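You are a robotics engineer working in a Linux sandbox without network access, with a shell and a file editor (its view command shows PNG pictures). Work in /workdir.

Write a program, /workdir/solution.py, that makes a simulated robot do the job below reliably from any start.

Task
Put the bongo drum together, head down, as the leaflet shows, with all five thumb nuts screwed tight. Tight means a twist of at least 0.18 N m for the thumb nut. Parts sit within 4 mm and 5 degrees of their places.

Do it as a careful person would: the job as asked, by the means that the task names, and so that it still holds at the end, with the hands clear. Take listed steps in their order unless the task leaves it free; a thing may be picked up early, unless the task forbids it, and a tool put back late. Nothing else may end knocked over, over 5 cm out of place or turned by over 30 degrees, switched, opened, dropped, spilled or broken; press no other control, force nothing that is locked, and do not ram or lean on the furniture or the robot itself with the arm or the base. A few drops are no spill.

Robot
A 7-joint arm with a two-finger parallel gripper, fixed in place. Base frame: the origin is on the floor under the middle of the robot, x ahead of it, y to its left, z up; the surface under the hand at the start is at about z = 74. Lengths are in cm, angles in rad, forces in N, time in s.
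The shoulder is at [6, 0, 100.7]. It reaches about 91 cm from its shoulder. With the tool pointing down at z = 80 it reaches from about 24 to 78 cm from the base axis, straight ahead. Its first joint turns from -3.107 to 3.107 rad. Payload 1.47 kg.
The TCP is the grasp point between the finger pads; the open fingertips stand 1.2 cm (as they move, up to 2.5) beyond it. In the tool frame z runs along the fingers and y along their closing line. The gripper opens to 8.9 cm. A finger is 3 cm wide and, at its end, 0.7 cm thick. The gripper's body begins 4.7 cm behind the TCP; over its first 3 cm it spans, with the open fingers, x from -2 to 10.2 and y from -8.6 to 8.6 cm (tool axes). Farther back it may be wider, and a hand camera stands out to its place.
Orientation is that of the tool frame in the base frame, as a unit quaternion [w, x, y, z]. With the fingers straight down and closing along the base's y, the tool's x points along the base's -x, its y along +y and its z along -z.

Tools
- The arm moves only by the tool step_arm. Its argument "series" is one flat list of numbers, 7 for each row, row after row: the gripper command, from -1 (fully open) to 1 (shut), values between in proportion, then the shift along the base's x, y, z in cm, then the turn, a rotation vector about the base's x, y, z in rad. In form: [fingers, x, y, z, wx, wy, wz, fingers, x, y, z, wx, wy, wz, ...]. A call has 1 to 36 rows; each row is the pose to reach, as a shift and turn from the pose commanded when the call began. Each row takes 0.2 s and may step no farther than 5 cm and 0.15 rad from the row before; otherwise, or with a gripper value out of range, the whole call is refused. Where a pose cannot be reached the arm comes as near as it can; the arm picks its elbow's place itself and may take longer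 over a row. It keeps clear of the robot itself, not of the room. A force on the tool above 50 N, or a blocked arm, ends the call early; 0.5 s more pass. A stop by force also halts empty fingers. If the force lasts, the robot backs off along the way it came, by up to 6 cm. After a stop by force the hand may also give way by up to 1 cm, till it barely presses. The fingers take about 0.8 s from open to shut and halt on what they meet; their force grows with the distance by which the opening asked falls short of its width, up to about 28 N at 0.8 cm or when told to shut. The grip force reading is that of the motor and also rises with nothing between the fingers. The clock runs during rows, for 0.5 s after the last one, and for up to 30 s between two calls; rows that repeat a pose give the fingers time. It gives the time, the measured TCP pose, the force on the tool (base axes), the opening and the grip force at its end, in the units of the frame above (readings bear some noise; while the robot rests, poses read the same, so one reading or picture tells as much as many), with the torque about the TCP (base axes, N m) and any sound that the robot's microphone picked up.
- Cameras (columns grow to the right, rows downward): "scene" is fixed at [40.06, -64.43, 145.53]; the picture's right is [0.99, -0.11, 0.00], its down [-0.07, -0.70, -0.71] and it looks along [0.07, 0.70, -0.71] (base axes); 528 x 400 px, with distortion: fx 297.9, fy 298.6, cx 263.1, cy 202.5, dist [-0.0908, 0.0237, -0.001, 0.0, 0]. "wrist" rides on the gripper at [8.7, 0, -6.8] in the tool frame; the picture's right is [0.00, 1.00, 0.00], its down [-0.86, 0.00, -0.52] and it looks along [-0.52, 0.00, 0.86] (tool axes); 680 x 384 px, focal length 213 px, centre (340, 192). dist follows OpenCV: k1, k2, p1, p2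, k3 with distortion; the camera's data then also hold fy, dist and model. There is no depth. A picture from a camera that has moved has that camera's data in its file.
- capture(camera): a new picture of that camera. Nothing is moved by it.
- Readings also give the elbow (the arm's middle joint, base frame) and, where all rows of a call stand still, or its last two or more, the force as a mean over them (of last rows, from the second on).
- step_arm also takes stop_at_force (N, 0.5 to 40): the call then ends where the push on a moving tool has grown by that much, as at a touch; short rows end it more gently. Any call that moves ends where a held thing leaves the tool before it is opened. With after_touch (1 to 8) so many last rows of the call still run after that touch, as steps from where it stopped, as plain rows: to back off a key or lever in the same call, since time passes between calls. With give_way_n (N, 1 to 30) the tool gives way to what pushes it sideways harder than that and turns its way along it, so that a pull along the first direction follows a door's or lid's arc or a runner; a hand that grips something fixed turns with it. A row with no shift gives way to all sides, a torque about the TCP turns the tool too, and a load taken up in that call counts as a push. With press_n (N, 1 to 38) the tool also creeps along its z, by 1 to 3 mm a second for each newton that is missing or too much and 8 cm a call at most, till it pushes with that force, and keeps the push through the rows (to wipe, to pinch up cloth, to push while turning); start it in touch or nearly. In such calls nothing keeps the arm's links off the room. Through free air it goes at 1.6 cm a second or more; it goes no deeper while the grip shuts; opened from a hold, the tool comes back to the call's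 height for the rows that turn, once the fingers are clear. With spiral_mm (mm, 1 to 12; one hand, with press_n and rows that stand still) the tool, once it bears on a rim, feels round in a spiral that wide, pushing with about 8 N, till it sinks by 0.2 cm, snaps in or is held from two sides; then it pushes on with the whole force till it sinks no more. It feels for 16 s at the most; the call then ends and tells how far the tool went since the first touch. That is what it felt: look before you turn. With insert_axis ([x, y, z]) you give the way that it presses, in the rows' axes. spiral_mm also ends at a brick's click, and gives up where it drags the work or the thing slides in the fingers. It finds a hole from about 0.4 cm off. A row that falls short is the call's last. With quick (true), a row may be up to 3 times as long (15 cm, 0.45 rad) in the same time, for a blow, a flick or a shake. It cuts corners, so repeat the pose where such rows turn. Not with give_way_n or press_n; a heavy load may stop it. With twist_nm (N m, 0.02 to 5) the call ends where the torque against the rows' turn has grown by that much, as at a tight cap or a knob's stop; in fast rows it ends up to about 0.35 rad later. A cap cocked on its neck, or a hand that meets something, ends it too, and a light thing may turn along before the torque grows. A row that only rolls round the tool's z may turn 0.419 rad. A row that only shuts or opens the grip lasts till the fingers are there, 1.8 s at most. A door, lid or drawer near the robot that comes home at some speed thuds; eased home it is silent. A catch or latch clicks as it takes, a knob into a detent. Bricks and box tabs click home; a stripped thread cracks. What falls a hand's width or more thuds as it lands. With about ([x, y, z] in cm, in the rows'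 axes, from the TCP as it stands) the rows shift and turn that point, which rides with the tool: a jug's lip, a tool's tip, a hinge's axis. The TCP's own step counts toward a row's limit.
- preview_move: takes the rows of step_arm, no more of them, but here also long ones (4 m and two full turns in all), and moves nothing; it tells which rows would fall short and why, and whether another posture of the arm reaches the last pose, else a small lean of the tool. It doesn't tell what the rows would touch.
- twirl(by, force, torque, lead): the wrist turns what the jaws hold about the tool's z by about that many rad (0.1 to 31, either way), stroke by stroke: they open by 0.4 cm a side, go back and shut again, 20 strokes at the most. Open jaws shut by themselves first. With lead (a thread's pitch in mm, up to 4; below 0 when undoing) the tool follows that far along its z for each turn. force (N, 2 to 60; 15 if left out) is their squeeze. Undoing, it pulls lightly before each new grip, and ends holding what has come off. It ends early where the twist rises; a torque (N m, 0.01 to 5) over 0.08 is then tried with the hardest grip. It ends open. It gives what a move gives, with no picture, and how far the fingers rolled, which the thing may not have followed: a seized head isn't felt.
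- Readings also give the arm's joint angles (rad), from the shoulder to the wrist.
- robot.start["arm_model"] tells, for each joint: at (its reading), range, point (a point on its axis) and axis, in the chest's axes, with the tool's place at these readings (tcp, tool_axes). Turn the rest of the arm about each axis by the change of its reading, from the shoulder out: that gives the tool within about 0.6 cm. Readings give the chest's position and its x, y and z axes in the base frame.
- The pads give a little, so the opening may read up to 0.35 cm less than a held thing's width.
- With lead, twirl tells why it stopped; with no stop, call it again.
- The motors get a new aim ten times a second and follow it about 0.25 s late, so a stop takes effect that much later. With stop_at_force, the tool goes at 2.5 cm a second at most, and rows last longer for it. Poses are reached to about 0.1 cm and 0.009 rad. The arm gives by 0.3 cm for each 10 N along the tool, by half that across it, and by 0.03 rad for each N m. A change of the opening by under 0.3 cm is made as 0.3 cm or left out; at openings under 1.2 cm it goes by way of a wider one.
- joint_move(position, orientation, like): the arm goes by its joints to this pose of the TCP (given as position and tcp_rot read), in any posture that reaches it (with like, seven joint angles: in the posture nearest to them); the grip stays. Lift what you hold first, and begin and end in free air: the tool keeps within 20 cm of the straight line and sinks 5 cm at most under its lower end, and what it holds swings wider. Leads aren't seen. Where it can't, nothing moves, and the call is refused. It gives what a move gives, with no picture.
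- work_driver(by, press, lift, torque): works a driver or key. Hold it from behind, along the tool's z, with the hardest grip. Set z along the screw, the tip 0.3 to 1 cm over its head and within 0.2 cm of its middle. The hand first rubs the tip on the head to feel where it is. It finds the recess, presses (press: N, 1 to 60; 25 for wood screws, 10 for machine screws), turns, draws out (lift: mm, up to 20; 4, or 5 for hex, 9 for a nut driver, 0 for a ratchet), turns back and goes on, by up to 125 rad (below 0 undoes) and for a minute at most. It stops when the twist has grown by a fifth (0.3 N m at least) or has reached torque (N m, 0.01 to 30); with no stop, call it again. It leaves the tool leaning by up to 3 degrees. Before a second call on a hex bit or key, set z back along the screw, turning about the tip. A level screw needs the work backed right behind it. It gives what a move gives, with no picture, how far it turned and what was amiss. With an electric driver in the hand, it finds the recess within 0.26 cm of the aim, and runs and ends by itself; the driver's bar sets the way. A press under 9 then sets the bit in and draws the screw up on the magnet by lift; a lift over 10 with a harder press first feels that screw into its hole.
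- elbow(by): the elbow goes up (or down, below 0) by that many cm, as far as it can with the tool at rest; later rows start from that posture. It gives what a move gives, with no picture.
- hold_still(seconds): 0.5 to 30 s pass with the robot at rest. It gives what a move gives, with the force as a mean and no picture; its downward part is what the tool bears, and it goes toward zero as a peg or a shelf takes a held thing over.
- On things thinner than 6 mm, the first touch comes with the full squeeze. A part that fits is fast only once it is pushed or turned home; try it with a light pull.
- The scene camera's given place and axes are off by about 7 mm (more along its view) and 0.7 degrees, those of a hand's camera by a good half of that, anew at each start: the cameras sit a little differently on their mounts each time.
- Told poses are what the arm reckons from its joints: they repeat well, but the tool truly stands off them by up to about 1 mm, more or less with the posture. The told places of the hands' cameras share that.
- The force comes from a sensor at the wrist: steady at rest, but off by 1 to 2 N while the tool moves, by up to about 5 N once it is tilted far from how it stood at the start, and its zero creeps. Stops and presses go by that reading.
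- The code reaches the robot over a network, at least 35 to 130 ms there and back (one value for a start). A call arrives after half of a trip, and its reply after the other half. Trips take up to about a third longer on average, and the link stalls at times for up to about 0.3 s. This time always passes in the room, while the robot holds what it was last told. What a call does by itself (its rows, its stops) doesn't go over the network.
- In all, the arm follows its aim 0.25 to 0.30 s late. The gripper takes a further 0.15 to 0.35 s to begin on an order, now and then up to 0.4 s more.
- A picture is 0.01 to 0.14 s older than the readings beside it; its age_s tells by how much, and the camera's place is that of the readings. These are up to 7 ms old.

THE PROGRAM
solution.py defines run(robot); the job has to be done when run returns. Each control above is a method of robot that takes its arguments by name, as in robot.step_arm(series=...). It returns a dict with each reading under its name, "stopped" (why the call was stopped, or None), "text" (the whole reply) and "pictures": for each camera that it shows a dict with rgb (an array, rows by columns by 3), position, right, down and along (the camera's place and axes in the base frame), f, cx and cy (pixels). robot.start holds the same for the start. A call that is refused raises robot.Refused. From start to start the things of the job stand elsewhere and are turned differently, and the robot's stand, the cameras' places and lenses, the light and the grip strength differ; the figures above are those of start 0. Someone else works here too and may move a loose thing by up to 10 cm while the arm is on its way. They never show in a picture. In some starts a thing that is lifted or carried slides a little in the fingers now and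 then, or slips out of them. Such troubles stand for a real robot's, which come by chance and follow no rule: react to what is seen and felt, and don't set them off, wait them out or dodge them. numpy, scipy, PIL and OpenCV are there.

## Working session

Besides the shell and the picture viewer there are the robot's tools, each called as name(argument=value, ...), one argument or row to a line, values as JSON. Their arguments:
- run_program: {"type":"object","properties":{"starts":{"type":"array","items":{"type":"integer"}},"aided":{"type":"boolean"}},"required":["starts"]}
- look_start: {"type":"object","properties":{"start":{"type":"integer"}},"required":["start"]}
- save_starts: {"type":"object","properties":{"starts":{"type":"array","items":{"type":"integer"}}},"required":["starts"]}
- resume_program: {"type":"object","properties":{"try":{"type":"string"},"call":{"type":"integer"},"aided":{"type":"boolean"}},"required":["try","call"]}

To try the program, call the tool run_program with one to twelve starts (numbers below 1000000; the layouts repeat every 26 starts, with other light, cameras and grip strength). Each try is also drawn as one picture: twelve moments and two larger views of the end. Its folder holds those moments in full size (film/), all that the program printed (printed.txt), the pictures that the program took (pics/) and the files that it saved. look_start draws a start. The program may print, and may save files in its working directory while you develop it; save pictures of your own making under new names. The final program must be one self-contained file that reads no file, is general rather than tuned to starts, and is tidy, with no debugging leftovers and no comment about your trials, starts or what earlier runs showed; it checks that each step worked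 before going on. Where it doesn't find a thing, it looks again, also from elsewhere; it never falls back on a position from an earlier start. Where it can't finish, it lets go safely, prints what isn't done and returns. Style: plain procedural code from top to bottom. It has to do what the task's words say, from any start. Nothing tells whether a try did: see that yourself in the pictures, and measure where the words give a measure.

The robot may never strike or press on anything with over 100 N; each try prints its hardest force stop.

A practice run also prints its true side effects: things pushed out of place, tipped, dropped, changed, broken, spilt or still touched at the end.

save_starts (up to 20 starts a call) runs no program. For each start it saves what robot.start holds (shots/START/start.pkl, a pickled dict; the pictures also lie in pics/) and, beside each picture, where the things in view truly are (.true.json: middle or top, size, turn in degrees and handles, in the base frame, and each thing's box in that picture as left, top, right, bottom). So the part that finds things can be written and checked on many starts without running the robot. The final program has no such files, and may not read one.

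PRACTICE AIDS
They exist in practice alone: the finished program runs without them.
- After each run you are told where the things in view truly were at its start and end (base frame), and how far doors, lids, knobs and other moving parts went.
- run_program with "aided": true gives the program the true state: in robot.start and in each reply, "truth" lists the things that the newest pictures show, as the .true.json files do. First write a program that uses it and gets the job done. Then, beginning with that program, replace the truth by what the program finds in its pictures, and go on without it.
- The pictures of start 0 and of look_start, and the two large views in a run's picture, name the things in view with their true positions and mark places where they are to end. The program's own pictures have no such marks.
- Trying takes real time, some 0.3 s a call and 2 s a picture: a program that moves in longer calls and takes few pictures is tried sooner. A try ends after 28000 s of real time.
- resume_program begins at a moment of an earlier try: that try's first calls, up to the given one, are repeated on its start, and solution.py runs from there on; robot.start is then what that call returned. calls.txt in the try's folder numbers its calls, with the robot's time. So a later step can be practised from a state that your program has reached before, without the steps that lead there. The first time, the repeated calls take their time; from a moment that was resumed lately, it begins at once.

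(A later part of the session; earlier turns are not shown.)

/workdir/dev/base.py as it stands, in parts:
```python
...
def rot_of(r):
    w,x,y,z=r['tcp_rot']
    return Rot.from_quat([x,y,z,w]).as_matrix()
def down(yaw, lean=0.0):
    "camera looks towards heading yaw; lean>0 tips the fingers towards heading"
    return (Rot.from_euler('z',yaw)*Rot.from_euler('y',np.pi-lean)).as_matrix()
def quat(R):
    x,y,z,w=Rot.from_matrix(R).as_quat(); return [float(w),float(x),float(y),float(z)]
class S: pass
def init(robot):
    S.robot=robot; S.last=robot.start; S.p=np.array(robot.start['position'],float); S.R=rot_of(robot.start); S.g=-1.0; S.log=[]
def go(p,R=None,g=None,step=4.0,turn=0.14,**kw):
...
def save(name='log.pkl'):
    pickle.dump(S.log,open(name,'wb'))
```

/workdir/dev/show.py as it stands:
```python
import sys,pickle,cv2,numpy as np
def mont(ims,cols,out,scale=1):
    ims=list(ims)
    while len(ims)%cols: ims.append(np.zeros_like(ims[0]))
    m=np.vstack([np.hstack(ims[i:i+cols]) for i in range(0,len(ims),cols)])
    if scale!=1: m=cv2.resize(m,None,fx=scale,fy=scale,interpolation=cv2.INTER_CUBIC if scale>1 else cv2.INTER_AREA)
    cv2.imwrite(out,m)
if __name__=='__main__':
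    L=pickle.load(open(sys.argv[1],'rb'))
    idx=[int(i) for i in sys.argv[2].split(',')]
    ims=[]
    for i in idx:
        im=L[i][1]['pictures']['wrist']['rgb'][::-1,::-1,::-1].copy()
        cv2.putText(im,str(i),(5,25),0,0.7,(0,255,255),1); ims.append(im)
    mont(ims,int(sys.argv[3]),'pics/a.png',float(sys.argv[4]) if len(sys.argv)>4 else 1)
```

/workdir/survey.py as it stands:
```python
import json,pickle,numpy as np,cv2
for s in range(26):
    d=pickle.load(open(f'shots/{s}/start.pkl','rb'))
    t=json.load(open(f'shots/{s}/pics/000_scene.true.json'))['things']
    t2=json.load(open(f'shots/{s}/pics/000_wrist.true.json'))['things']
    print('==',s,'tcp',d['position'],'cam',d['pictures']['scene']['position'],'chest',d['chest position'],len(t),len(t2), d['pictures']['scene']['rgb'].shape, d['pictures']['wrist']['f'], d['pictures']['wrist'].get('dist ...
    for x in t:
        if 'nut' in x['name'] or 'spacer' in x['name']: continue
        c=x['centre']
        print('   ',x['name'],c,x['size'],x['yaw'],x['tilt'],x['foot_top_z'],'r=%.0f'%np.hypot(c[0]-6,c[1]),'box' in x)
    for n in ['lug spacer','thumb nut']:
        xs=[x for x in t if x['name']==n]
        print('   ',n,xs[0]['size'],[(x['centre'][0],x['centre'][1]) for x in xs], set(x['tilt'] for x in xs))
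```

View /workdir/pics/a.png

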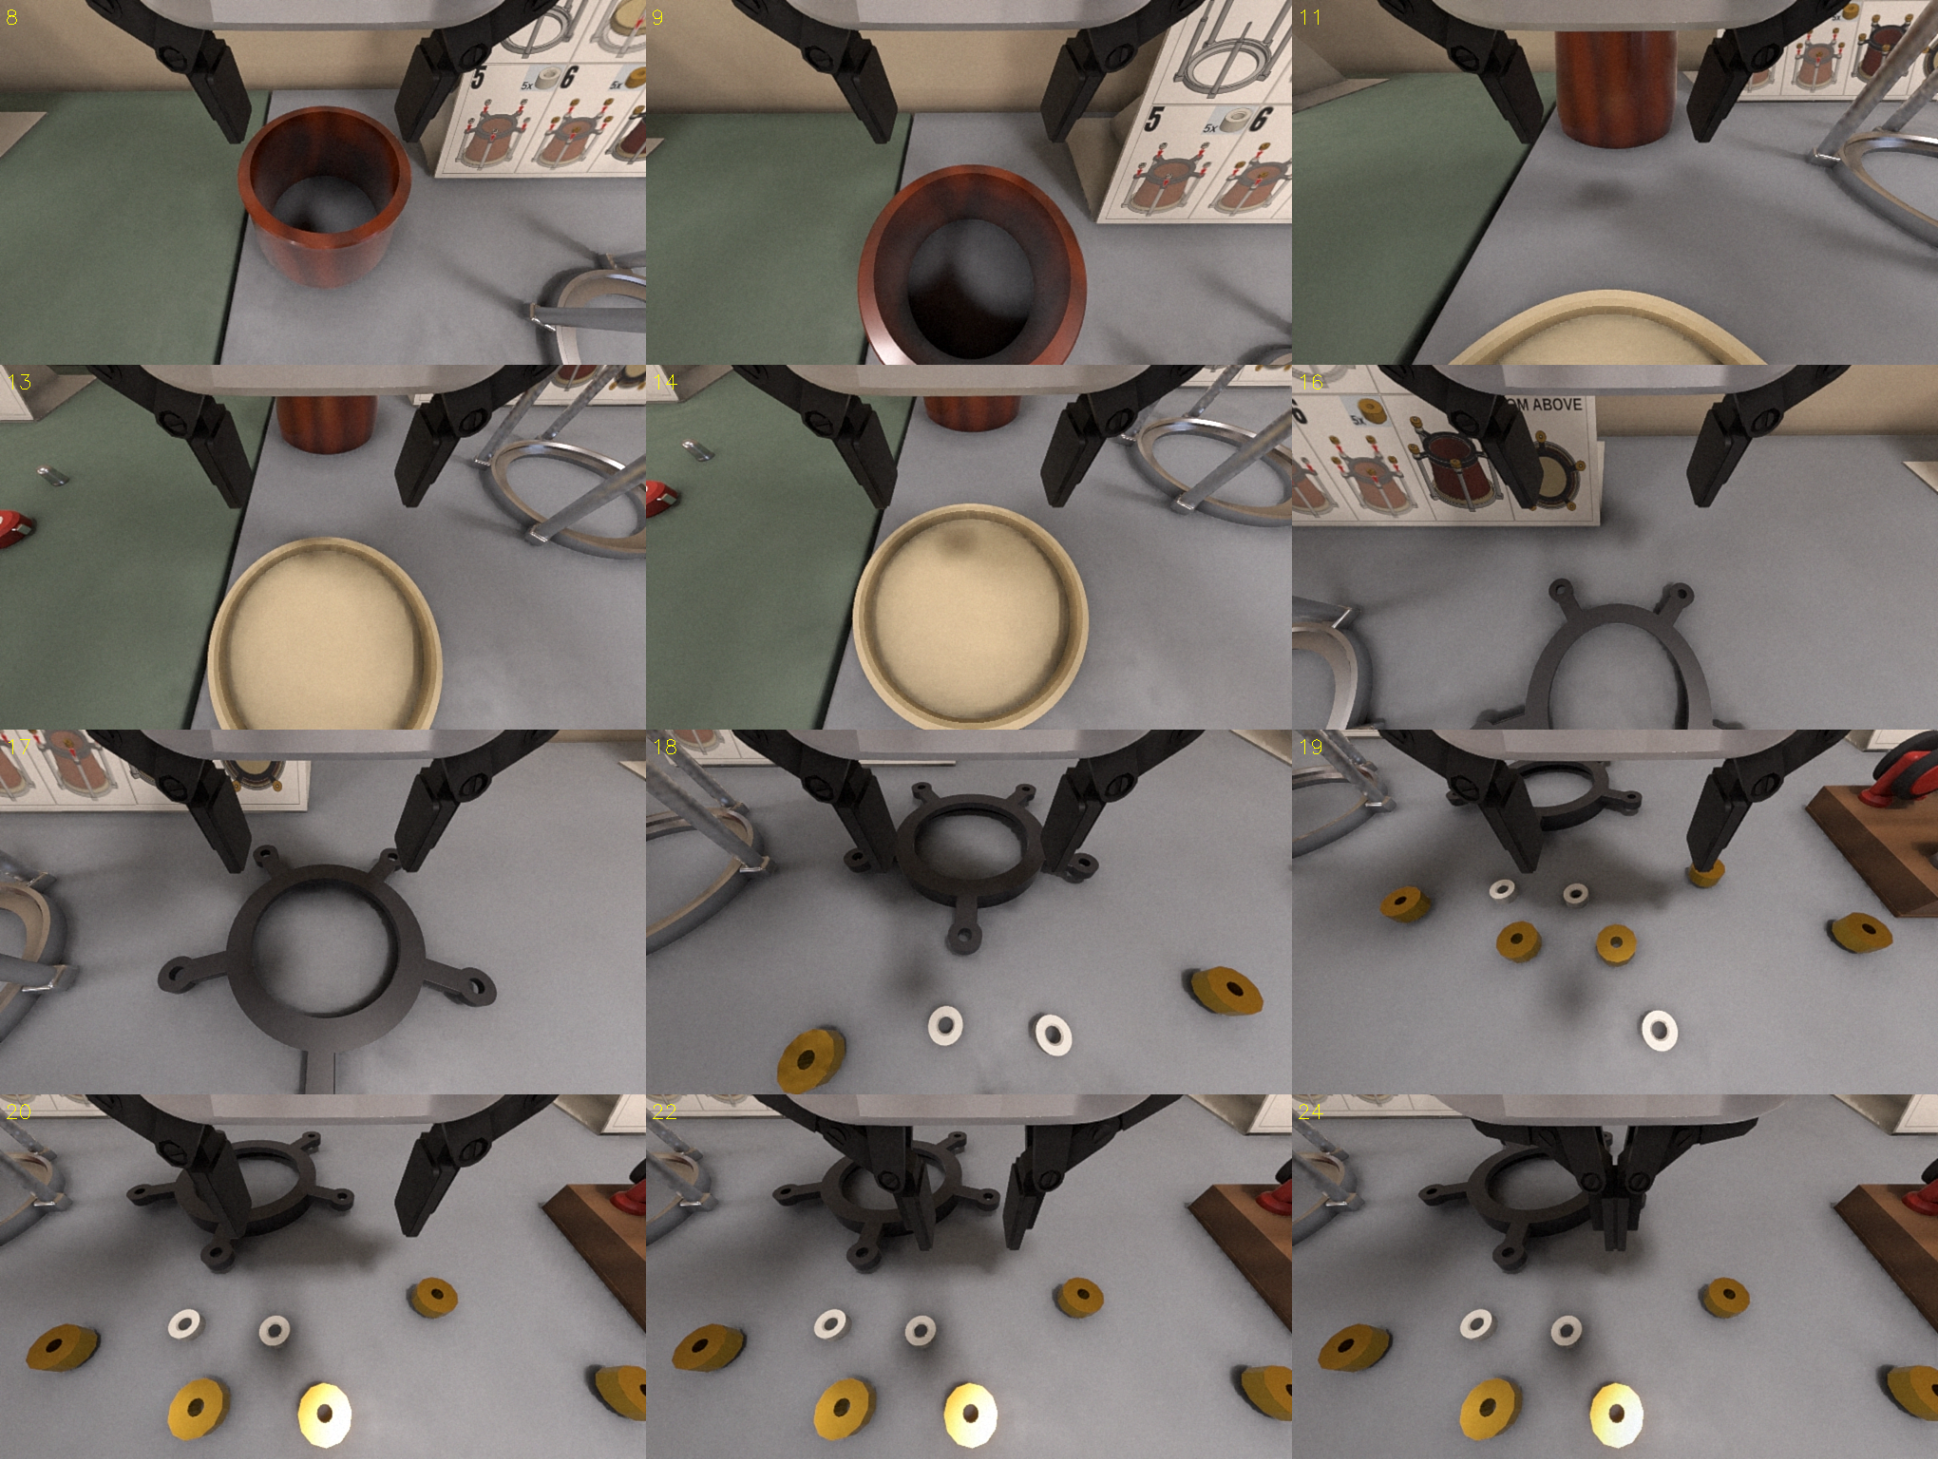

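```bash
cd /workdir; cat > dev/geo.py <<'E'
import pickle,numpy as np,cv2
from scipy.spatial.transform import Rotation as Rot
from scipy.optimize import least_squares
def cam(pic,c=np.zeros(7)):
    R=np.array([pic['right'],pic['down'],pic['along']]).T
    R=Rot.from_matrix(R).as_matrix()
    return np.array(pic['position'])+R@c[:3], R@Rot.from_rotvec(c[3:6]).as_matrix(), pic['f']*(1+c[6])
def proj(pic,P,c=np.zeros(7)):
    p,R,f=cam(pic,c); q=(np.asarray(P,float)-p)@R
    return np.stack([pic['cx']+f*q[...,0]/q[...,2],pic['cy']+f*q[...,1]/q[...,2]],-1)
def rect(pic,ctr,z,half,res,c=np.zeros(7)):
    a=np.arange(-half,half+1e-6,res); X,Y=np.meshgrid(ctr[0]+a,ctr[1]-a)
    uv=proj(pic,np.stack([X,Y,X*0+z],-1),c).astype(np.float32)
    return cv2.remap(pic['rgb'][:,:,::-1],uv[...,0],uv[...,1],cv2.INTER_CUBIC)
E
cat > dev/cal6.py <<'E'
import sys; sys.path.insert(0,'dev')
from geo import *
L=pickle.load(open('runs/005_start6/log.pkl','rb'))
sp=[(23.7,-16.0),(25.5,-3.0),(33.5,-39.8),(23.8,-45.5),(34.0,-33.5)]
obs=[]
for i,(n,r) in enumerate(L[:21]):
    pic=r['pictures']['wrist']; im=pic['rgb'].astype(int)
    m=(im.min(2)>175).astype(np.uint8)
    cs,h=cv2.findContours(m,cv2.RETR_CCOMP,cv2.CHAIN_APPROX_NONE)
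    for k,cn in enumerate(cs):
        if h[0][k][2]>=0 and len(cn)>20:
            M=cv2.moments(cn); u=np.array([M['m10'],M['m01']])/M['m00']
            for j,s in enumerate(sp):
                if np.linalg.norm(proj(pic,[*s,74.9])-u)<25 and cv2.contourArea(cn)<1500: obs.append((pic,j,u)); print(i,j,u,proj(pic,[*s,74.9]))
def res(x): return np.concatenate([proj(p,[*(np.array(sp[j])+x[7+2*j:9+2*j]),74.9],x[:7])-u for p,j,u in obs]+[x[7:]/0.05*0.3,x[6:7]*1e3])
o=least_squares(res,np.zeros(17),loss='soft_l1'); print(o.x.round(4),o.fun.round(1))
np.save('dev/c6.npy',o.x[:7])
E
python3 dev/cal6.py
```

```text
0 4 [200.27245053  84.45509893] [198.8529908   82.10176338]
0 2 [162.45950156  81.53271028] [159.76304422  78.74303925]
0 1 [384.82142857  20.03896104] [387.56130526  16.64379082]
0 0 [296.68045977   5.89655172] [297.35013108   0.45137316]
0 3 [93.61890547  7.08358209] [89.73017533  1.5455795 ]
4 4 [86.71675943 30.29375387] [81.23167087 24.3262525 ]
4 2 [29.89527229 25.2663076 ] [21.67794637 18.49243206]
6 4 [ 99.42251082 117.84242424] [ 93.67750824 114.71331846]
6 2 [ 45.36036036 114.03276003] [ 37.08485745 110.13974861]
6 1 [352.21279762  30.42261905] [354.56826513  24.63475288]
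6 0 [218.97797798   9.12412412] [ 2.16090693e+02 -8.48226274e-02]
7 2 [141.27248677 238.8015873 ] [136.80739491 239.43352284]
7 4 [141.27248677 238.8015873 ] [153.92502106 219.71127016]
7 3 [ 66.47126437 227.05287356] [ 60.69115527 226.98157909]
7 4 [157.81015453 219.73289183] [153.92502106 219.71127016]
7 0 [122.08161866  81.29835391] [116.17335992  76.51051771]
12 1 [ 59.06227758 136.78884935] [ 49.30674338 132.46331455]
18 4 [364.08644789  71.59282893] [367.91830821  64.22292787]
18 2 [249.95587011  61.6815154 ] [244.60585943  52.18650454]
19 3 [292.04556752  66.27064347] [291.70049573  58.34124845]
20 4 [485.85424309 142.04940083] [496.56365583 139.62310131]
[ 0.0962 -0.052  -0.7803 -0.0023  0.      0.0061 -0.      0.0732  0.0319
  0.0179  0.0232 -0.0314  0.0877 -0.0632 -0.0011 -0.0433 -0.0088] [  0.1   0.3   0.2   0.2   0.1   0.3   0.1  -0.2  -0.2  -0.3   0.1   0.1
   0.1  -0.   -0.1   0.2  -0.1  -0.    0.1   0.1  -0.   -0.6  -0.3   0.2
  16.2 -18.9  -0.3   0.4  -0.3   0.2   0.4   0.4  -0.3  -0.3  -0.5   0.3
  -0.1   0.1   0.2   0.3   0.2  -0.7   0.4   0.2   0.1   0.1  -0.2   0.5
  -0.4  -0.   -0.3  -0.1  -0. ]
```

```bash
cd /workdir; python3 -c "
import cv2,pickle,numpy as np
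import sys; sys.path.insert(0,'dev')
from show import mont
from geo import *
ims=[]
for s in range(26):
    d=pickle.load(open(f'shots/{s}/start.pkl','rb')); p=d['pictures']['scene']
    c=np.array(d['position'])+[-3,0,8]; u=proj(p,c); dist=np.linalg.norm(c-p['position'])
    if dist<62 and 50<u[0]<480 and 30<u[1]<350:
        h=int(17*p['f']/dist); 
        M=np.array([[160/h,0,160-u[0]*160/h],[0,160/h,160-u[1]*160/h]])
        im=cv2.warpAffine(p['rgb'][:,:,::-1],M,(320,320),flags=cv2.INTER_CUBIC); cv2.putText(im,str(s),(5,25),0,0.7,(0,255,255),1); ims.append(im)
mont(ims,5,'pics/a.png')
"
```

```text
(no output)
```

View /workdir/pics/a.png

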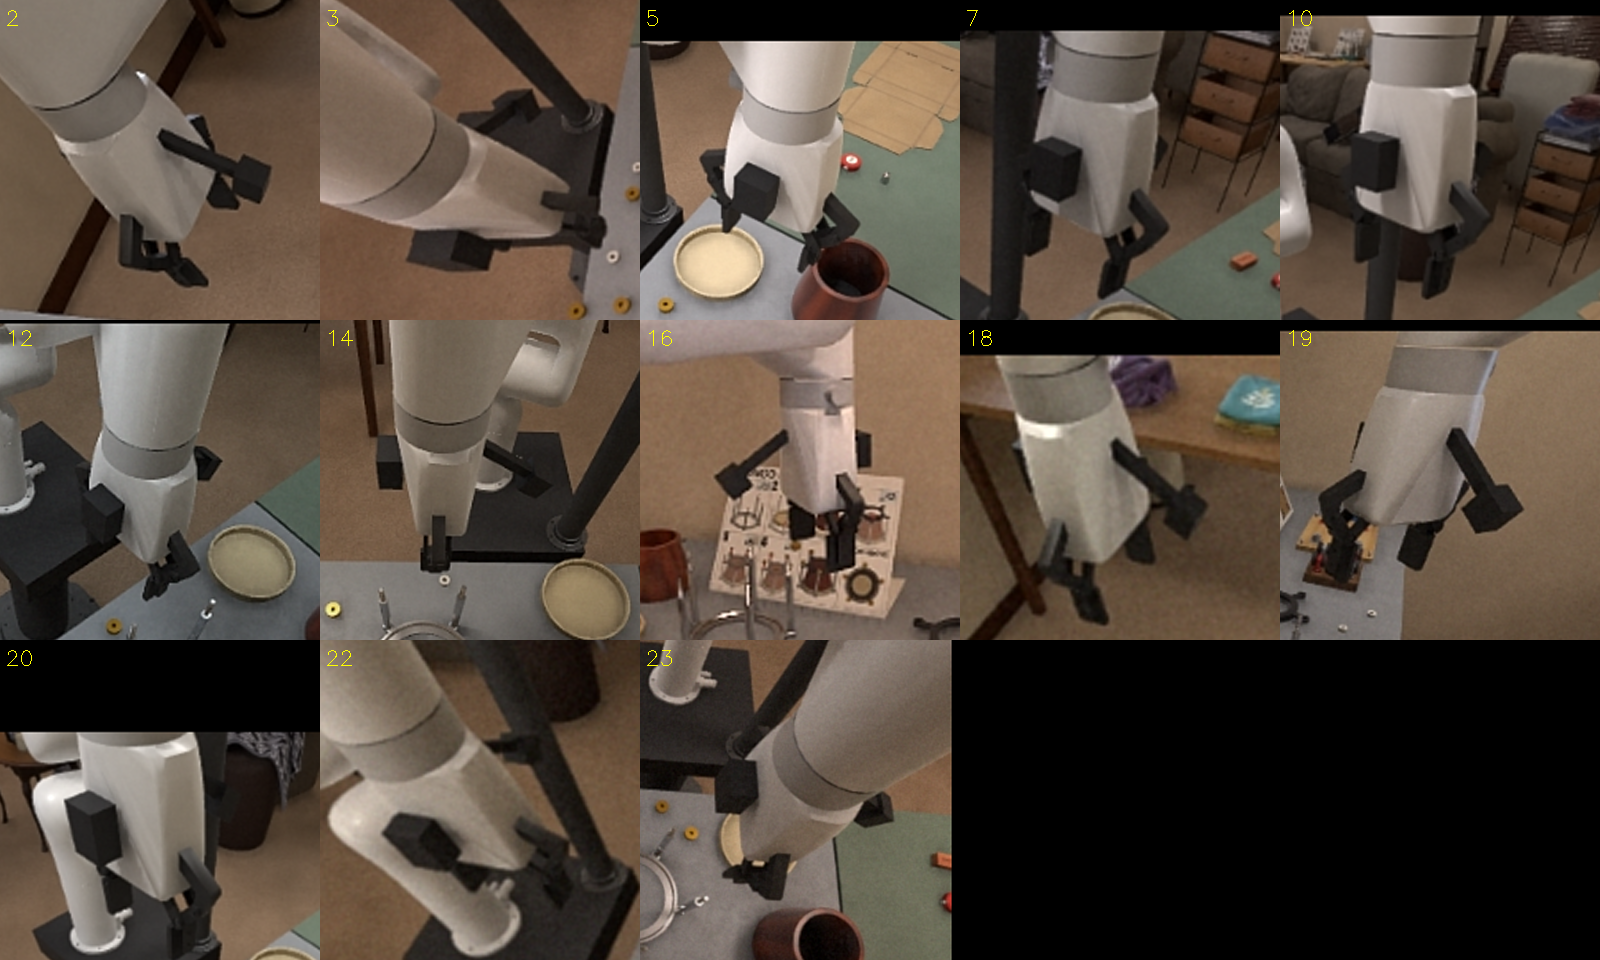

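```bash
cd /workdir; cat > dev/meas.py <<'E'
import sys; sys.path.insert(0,'dev')
from geo import *
from show import mont
L=pickle.load(open('runs/005_start6/log.pkl','rb')); c=np.load('dev/c6.npy')
def R(i,ctr,z,half=12.5,res=0.04):
    im=rect(L[i][1]['pictures']['wrist'],ctr,z,half,res,c)
    im=(255*(im/255.)**0.75).astype(np.uint8)
    n=im.shape[0]//2
    for k in range(-12,13):
        cv2.line(im,(n+int(k/res),n-(6 if k%5==0 else 3)),(n+int(k/res),n+3),(0,255,0),1)
        cv2.line(im,(n-3,n+int(k/res)),(n+(6 if k%5==0 else 3),n+int(k/res)),(0,255,0),1)
    cv2.putText(im,f'{i} z={z}',(5,25),0,0.7,(0,255,255),1)
    return im
mont([R(4,(46.4,-4.4),74.3),R(5,(46.4,-4.4),74.3),R(4,(46.4,-4.4),90.8),R(17,(48.8,-35),75.8),R(14,(29.7,25.2),75.9),R(9,(61.6,24.7),86.5)],3,'pics/a.png')
E
python3 dev/meas.py
```

```text
(no output)
```

View /workdir/pics/a.png

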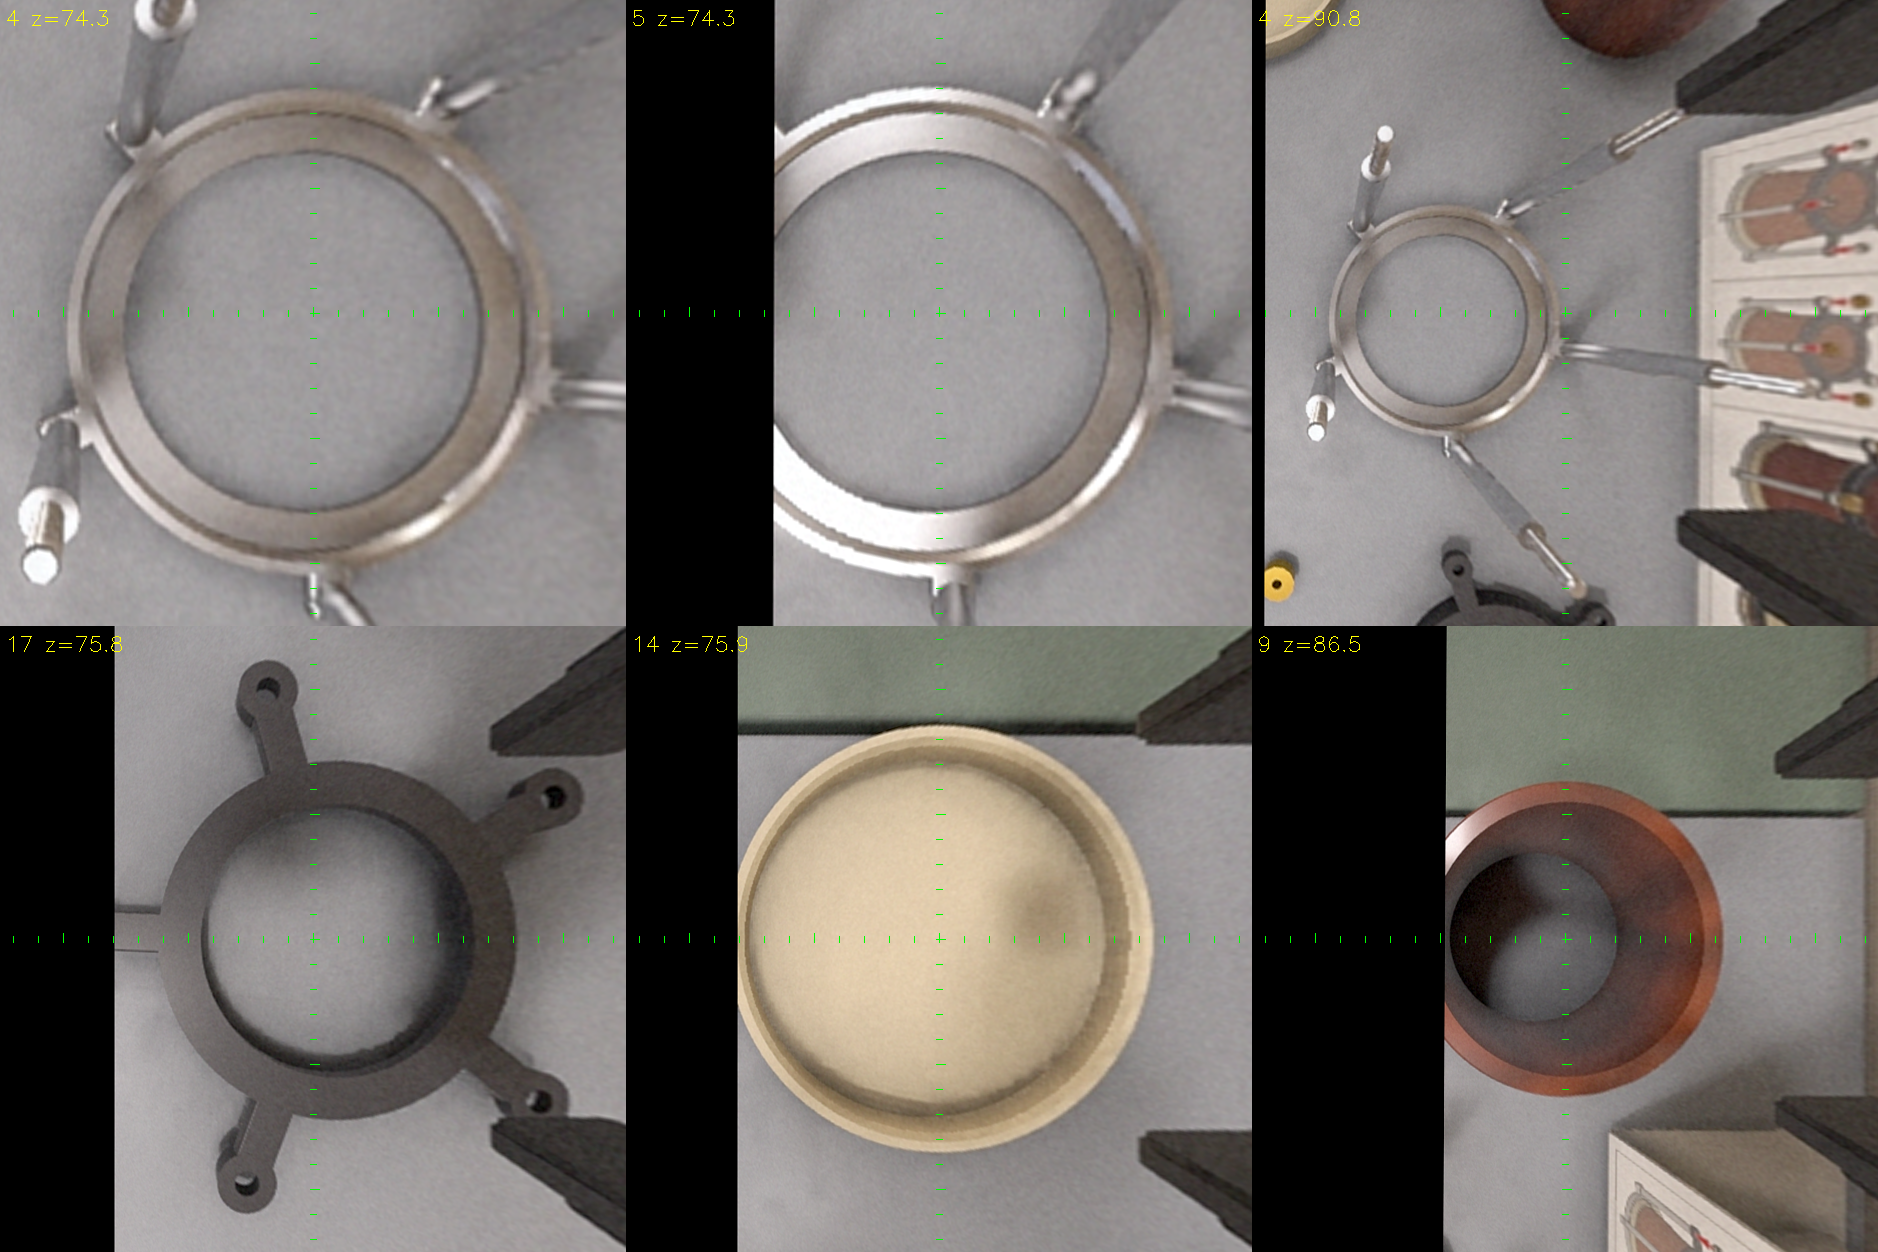

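```bash
cd /workdir
cat >> dev/base.py <<'E'
def fk(q, full=False):
    m=S.robot.start['arm_model'] if not hasattr(S,'model') else S.model
    R=np.eye(3); t=np.array([0,0,100.7]); pts=[]; axs=[]
    for a,p,ax,v in zip(m['at'],m['point'],m['axis'],q):
        p=np.array(p); ax=np.array(ax)/np.linalg.norm(ax)
        pts.append(R@p+t); axs.append(R@ax)
        Q=Rot.from_rotvec(ax*(v-a)).as_matrix()
        t=t+R@(p-Q@p); R=R@Q
    P=R@np.array(m['tcp'])+t; T=R@np.array(m['tool_axes']).T
    return (P,T,np.array(pts),np.array(axs)) if full else (P,T)
def wrap(a): return (a+np.pi)%(2*np.pi)-np.pi
def ik(p,R):
    b=np.arctan2(p[1],p[0]-6); yaw=np.arctan2(-R[0,1],R[1,1])
    q0=np.array([b,0.2,0,1.7,0,1.3,wrap(b-yaw-np.pi)]); q=q0.copy()
    m=S.robot.start['arm_model'] if not hasattr(S,'model') else S.model
    lo,hi=np.array(m['range']).T
    for i in range(80):
        P,T,pts,axs=fk(q,True)
        e=np.r_[p-P,30*Rot.from_matrix(R@T.T).as_rotvec()]
        J=np.vstack([np.cross(axs,P-pts).T,30*axs.T])
        Ji=J.T@np.linalg.inv(J@J.T+np.eye(6)*2)
        n=np.zeros(7); n[2]=-q[2]*0.3
        dq=Ji@e+(np.eye(7)-Ji@J)@n*(i<60)
        q=np.clip(q+dq/max(1,np.abs(dq).max()/0.3),lo,hi)
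    return q,np.linalg.norm(e)
def sync(r):
    S.p=np.array(r['position'],float); S.R=rot_of(r); S.last=r
def jto(p,R):
    q,e=ik(np.array(p,float),R)
    r=S.robot.joint_move(position=[float(v) for v in p],orientation=quat(R),like=[float(v) for v in q])
    sync(r); print('jto',np.round(p,1),q.round(2),round(e,2),'->',r['position'],r['joint angles'],r['t']); return r
def to(p,R=None,g=None,**kw):
    r=go(p,R,g,**kw); sync(r); return r
def sshot(name,cam='wrist'):
    r=S.robot.capture(camera=cam); r['state']=S.last
    S.log.append((name,r)); return r
E
cat dev/base.py > solution.py; cat >> solution.py <<'E'
def run(robot):
    init(robot)
    sc=robot.start['pictures']['scene']; c=sc['position']
    print(c,sc['along'])
    h=np.array([sc['along'][0],sc['along'][1],0]); h/=np.linalg.norm(h); hd=np.arctan2(h[1],h[0])
    mid=c+26*(sc['along']*0.94-sc['down']*0.34)
    v=(mid-c)/26
    z=np.array([0,0,-1.]); z-=v*(z@v); z/=np.linalg.norm(z)
    for a in [0,90,180,270]:
        x=Rot.from_rotvec(z*np.radians(a)).apply(v); R=np.array([x,np.cross(z,x),z]).T
        try:
            jto(mid+8*z,R)
            to(S.p,g=0.8); to(S.p); to(S.p)
            sshot('hand','scene')
        except robot.Refused as e: print(e)
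    save()
E
```

```text
(no output)
```

run_program(
  starts=[10],
)

```text
start 10: the program ran to its end; ended at 22 s after 20 calls; force stops 0; side effects: none; picture: runs/006_start10/film.png
truly, at the start (base frame, cm): drum hoop middle [17.7, 50.4, 82.4], turned -178.0 degrees; drum head middle [-8.2, 35.1, 74.9], turned 110.0 degrees; drum shell middle [-6.1, 56.6, 80.2], turned 4.0 degrees; bottom ring middle [44.5, 53.5, 74.9], turned 0.0 degrees; lug spacer middle [60.2, 42.1, 74.4], turned -44.0 degrees; lug spacer middle [27.1, 34.0, 74.4], turned 166.0 degrees; lug spacer middle [49.3, 35.1, 74.4], turned -135.0 degrees; lug spacer middle [37.1, 39.1, 74.4], turned -172.0 degrees; lug spacer middle [59.0, 29.9, 74.4], turned 147.0 degrees; thumb nut middle [13.2, 30.1, 74.7], turned 173.0 degrees; thumb nut middle [68.1, 41.5, 74.7], turned -54.0 degrees; thumb nut middle [44.0, 32.7, 74.7], turned -146.0 degrees; thumb nut middle [50.3, 29.4, 74.7], turned -24.0 degrees; thumb nut middle [63.1, 55.3, 74.7], turned -110.0 degrees
truly, at the end (base frame, cm): drum hoop middle [17.7, 50.4, 82.4], turned -178.0 degrees; drum head middle [-8.2, 35.1, 74.9], turned 110.0 degrees; drum shell middle [-6.1, 56.6, 80.2], turned 4.0 degrees; bottom ring middle [44.5, 53.5, 74.9], turned 0.0 degrees; lug spacer middle [60.2, 42.1, 74.4], turned -44.0 degrees; lug spacer middle [27.1, 34.0, 74.4], turned 166.0 degrees; lug spacer middle [49.3, 35.1, 74.4], turned -135.0 degrees; lug spacer middle [37.1, 39.1, 74.4], turned -172.0 degrees; lug spacer middle [59.0, 29.9, 74.4], turned 147.0 degrees; thumb nut middle [13.2, 30.1, 74.7], turned 173.0 degrees; thumb nut middle [68.1, 41.5, 74.7], turned -54.0 degrees; thumb nut middle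 [44.0, 32.7, 74.7], turned -146.0 degrees; thumb nut middle [50.3, 29.4, 74.7], turned -24.0 degrees; thumb nut middle [63.1, 55.3, 74.7], turned -110.0 degrees; leaflet middle [28.3, 78.2, 87.3], turned -2.0 degrees
[ 39.66  64.58 129.49] [-0.4146 -0.5108 -0.7531]
jto [ 27.8  49.9 109.9] [ 1.21 -0.13  0.    1.99 -0.21  0.81 -2.71] 0.0 -> [27.86, 49.92, 109.95] [1.223, -0.134, -0.017, 1.991, -0.209, 0.81, -2.717] 2.0
jto [ 27.8  49.9 109.9] [ 1.21 -0.13  0.    1.99 -0.21  0.81 -1.14] 0.0 -> [27.8, 49.93, 109.89] [1.086, -0.134, 0.113, 1.993, -0.187, 0.808, -1.161] 8.4
jto [ 27.8  49.9 109.9] [ 1.21 -0.13  0.    1.99 -0.21  0.81  0.43] 0.0 -> [27.79, 49.91, 109.91] [1.075, -0.134, 0.126, 1.991, -0.19, 0.81, 0.414] 13.8
jto [ 27.8  49.9 109.9] [ 1.21 -0.13  0.    1.99 -0.21  0.81  2.  ] 0.0 -> [27.77, 49.93, 109.9] [1.14, -0.134, 0.065, 1.993, -0.194, 0.808, 1.986] 19.3
```

```bash
cd /workdir; cat > dev/hand.py <<'E'
import sys; sys.path.insert(0,'dev')
from geo import *
from show import mont
L=pickle.load(open('runs/006_start10/log.pkl','rb'))
ims=[]
for i,(n,r) in enumerate(L):
    p=r['pictures']['scene']; st=r['state']; w,x,y,z=st['tcp_rot']; T=Rot.from_quat([x,y,z,w]).as_matrix(); P=np.array(st['position'])
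    ax=T[:,1] if i%2==0 else T[:,0]
    res=0.035; a=np.arange(-12,12,res); b=np.arange(-20,4,res); A,B=np.meshgrid(a,b)
    W=P+A[...,None]*ax+B[...,None]*T[:,2]
    Rc=np.array([p['right'],p['down'],p['along']]); K=np.array([[p['f'],0,p['cx']],[0,p['fy'],p['cy']],[0,0,1]])
    uv=cv2.projectPoints((W.reshape(-1,3)-p['position'])@Rc.T,np.zeros(3),np.zeros(3),K,p['dist'])[0].reshape(*A.shape,2).astype(np.float32)
    im=cv2.remap(p['rgb'][:,:,::-1],uv[...,0],uv[...,1],cv2.INTER_CUBIC); im=(255*(im/255.)**0.6).astype(np.uint8)
    for u in range(-12,12):
        for v in range(-20,4): cv2.circle(im,(int((u+12)/res),int((v+20)/res)),2 if u%5==0 and v%5==0 else 0,(0,0,255) if u==0 and v==0 else (0,255,0),-1)
    ims.append(im)
mont(ims,2,'pics/a.png')
E
python3 dev/hand.py
```

```text
(no output)
```

View /workdir/pics/a.png

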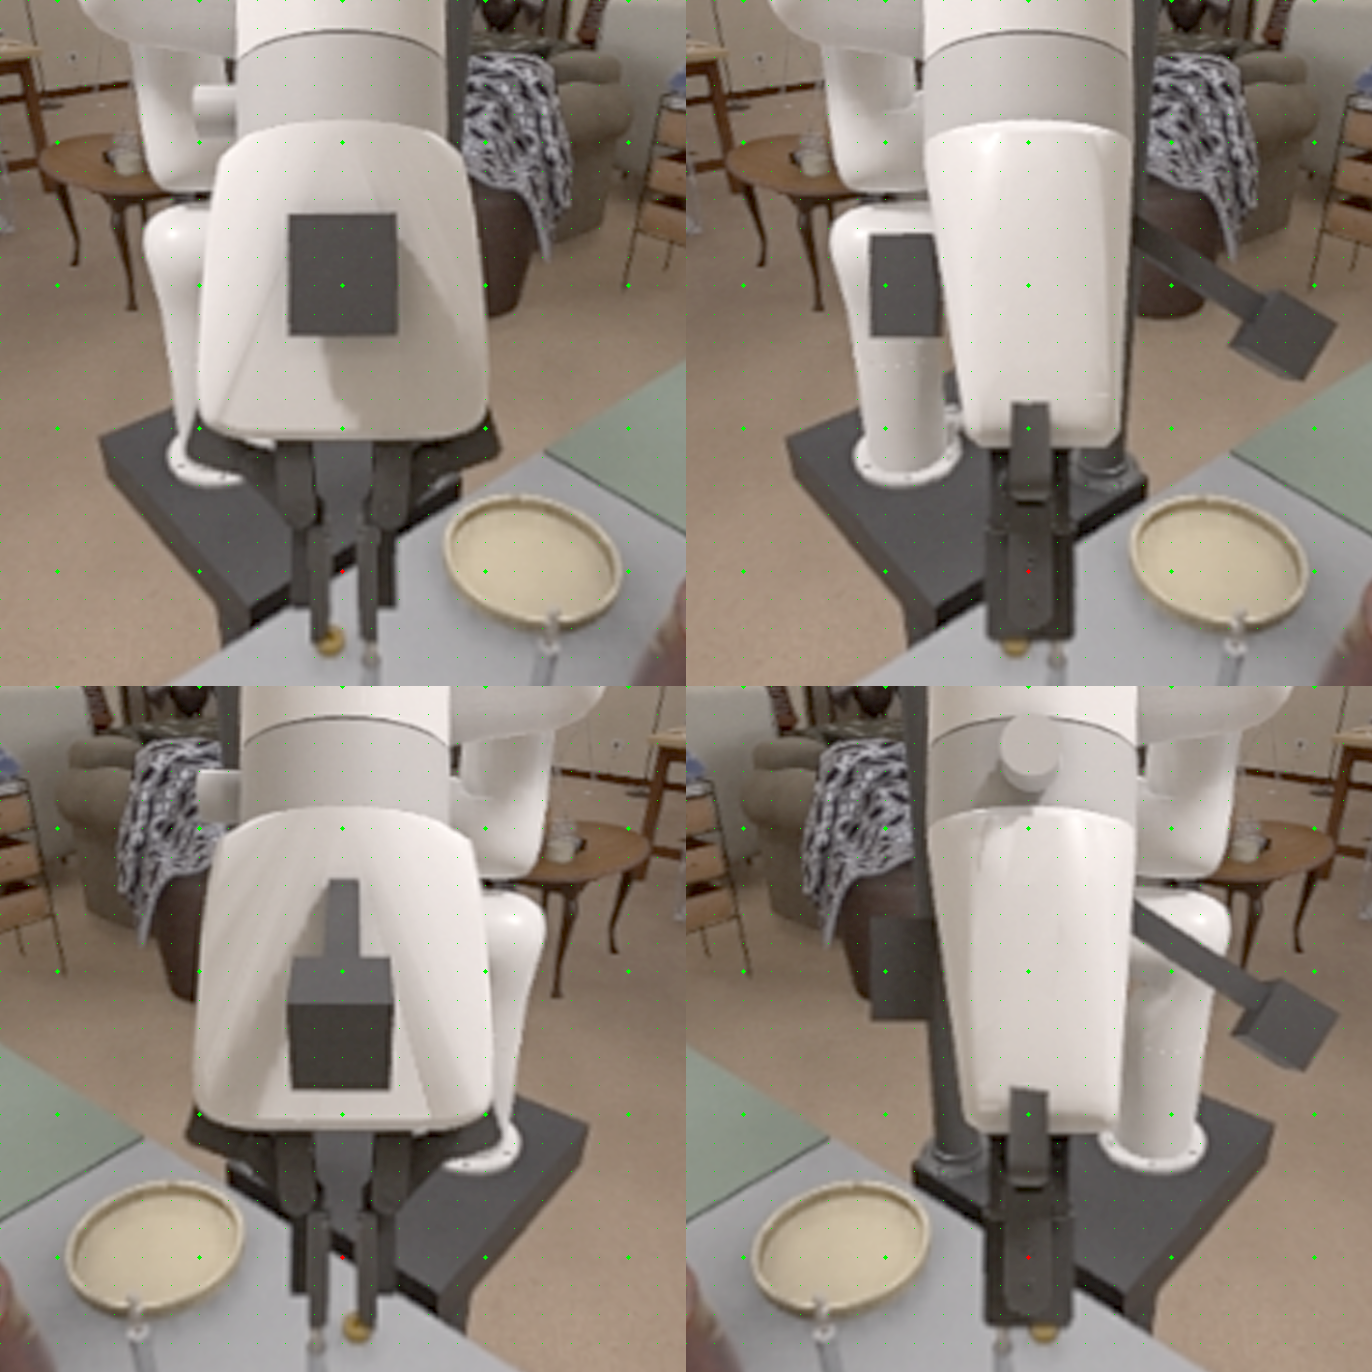

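```bash
cd /workdir
cat dev/base.py > solution.py; cat >> solution.py <<'E'
def polar(r,b,z): return np.array([6+r*np.cos(b),r*np.sin(b),z])
def run(robot):
    init(robot)
    T={}
    def note(r):
        for t in r['truth']:
            if not any(np.linalg.norm(np.array(t['centre'])-u['centre'])<0.5 for u in T.get(t['name'],[])): T.setdefault(t['name'],[]).append(t)
    note(robot.start)
    h=np.array(T['drum hoop'][0]['centre']); b0=np.arctan2(h[1],h[0]-6)
    for d in np.radians([-100,-75,-50,-25,0,25,50]):
        b=b0+d+0.1; jto(polar(46,b,106),down(b+np.pi/2)); note(sshot('sweep1'))
    for d in np.radians([65,40,15,-10,-35,-60]):
        b=b0+d; jto(polar(54,b,106),down(b-np.pi/2)); note(sshot('sweep2'))
    for i,d in enumerate(np.radians([72,144,216,288])):
        jto([h[0],h[1],106 if i==0 else 96],down(b0+d))
        if i==0: to([h[0],h[1],96])
        sshot('hoop')
    for n in ['drum head','drum shell','bottom ring']:
        c=np.array(T[n][0]['centre']); b=np.arctan2(c[1],c[0]-6); r=min(np.hypot(c[0]-6,c[1]),64)
        jto(polar(r,b,98),down(b-np.pi/2)); sshot(n)
    S.log.append(('truth',T))
    save()
E
```

```text
(no output)
```

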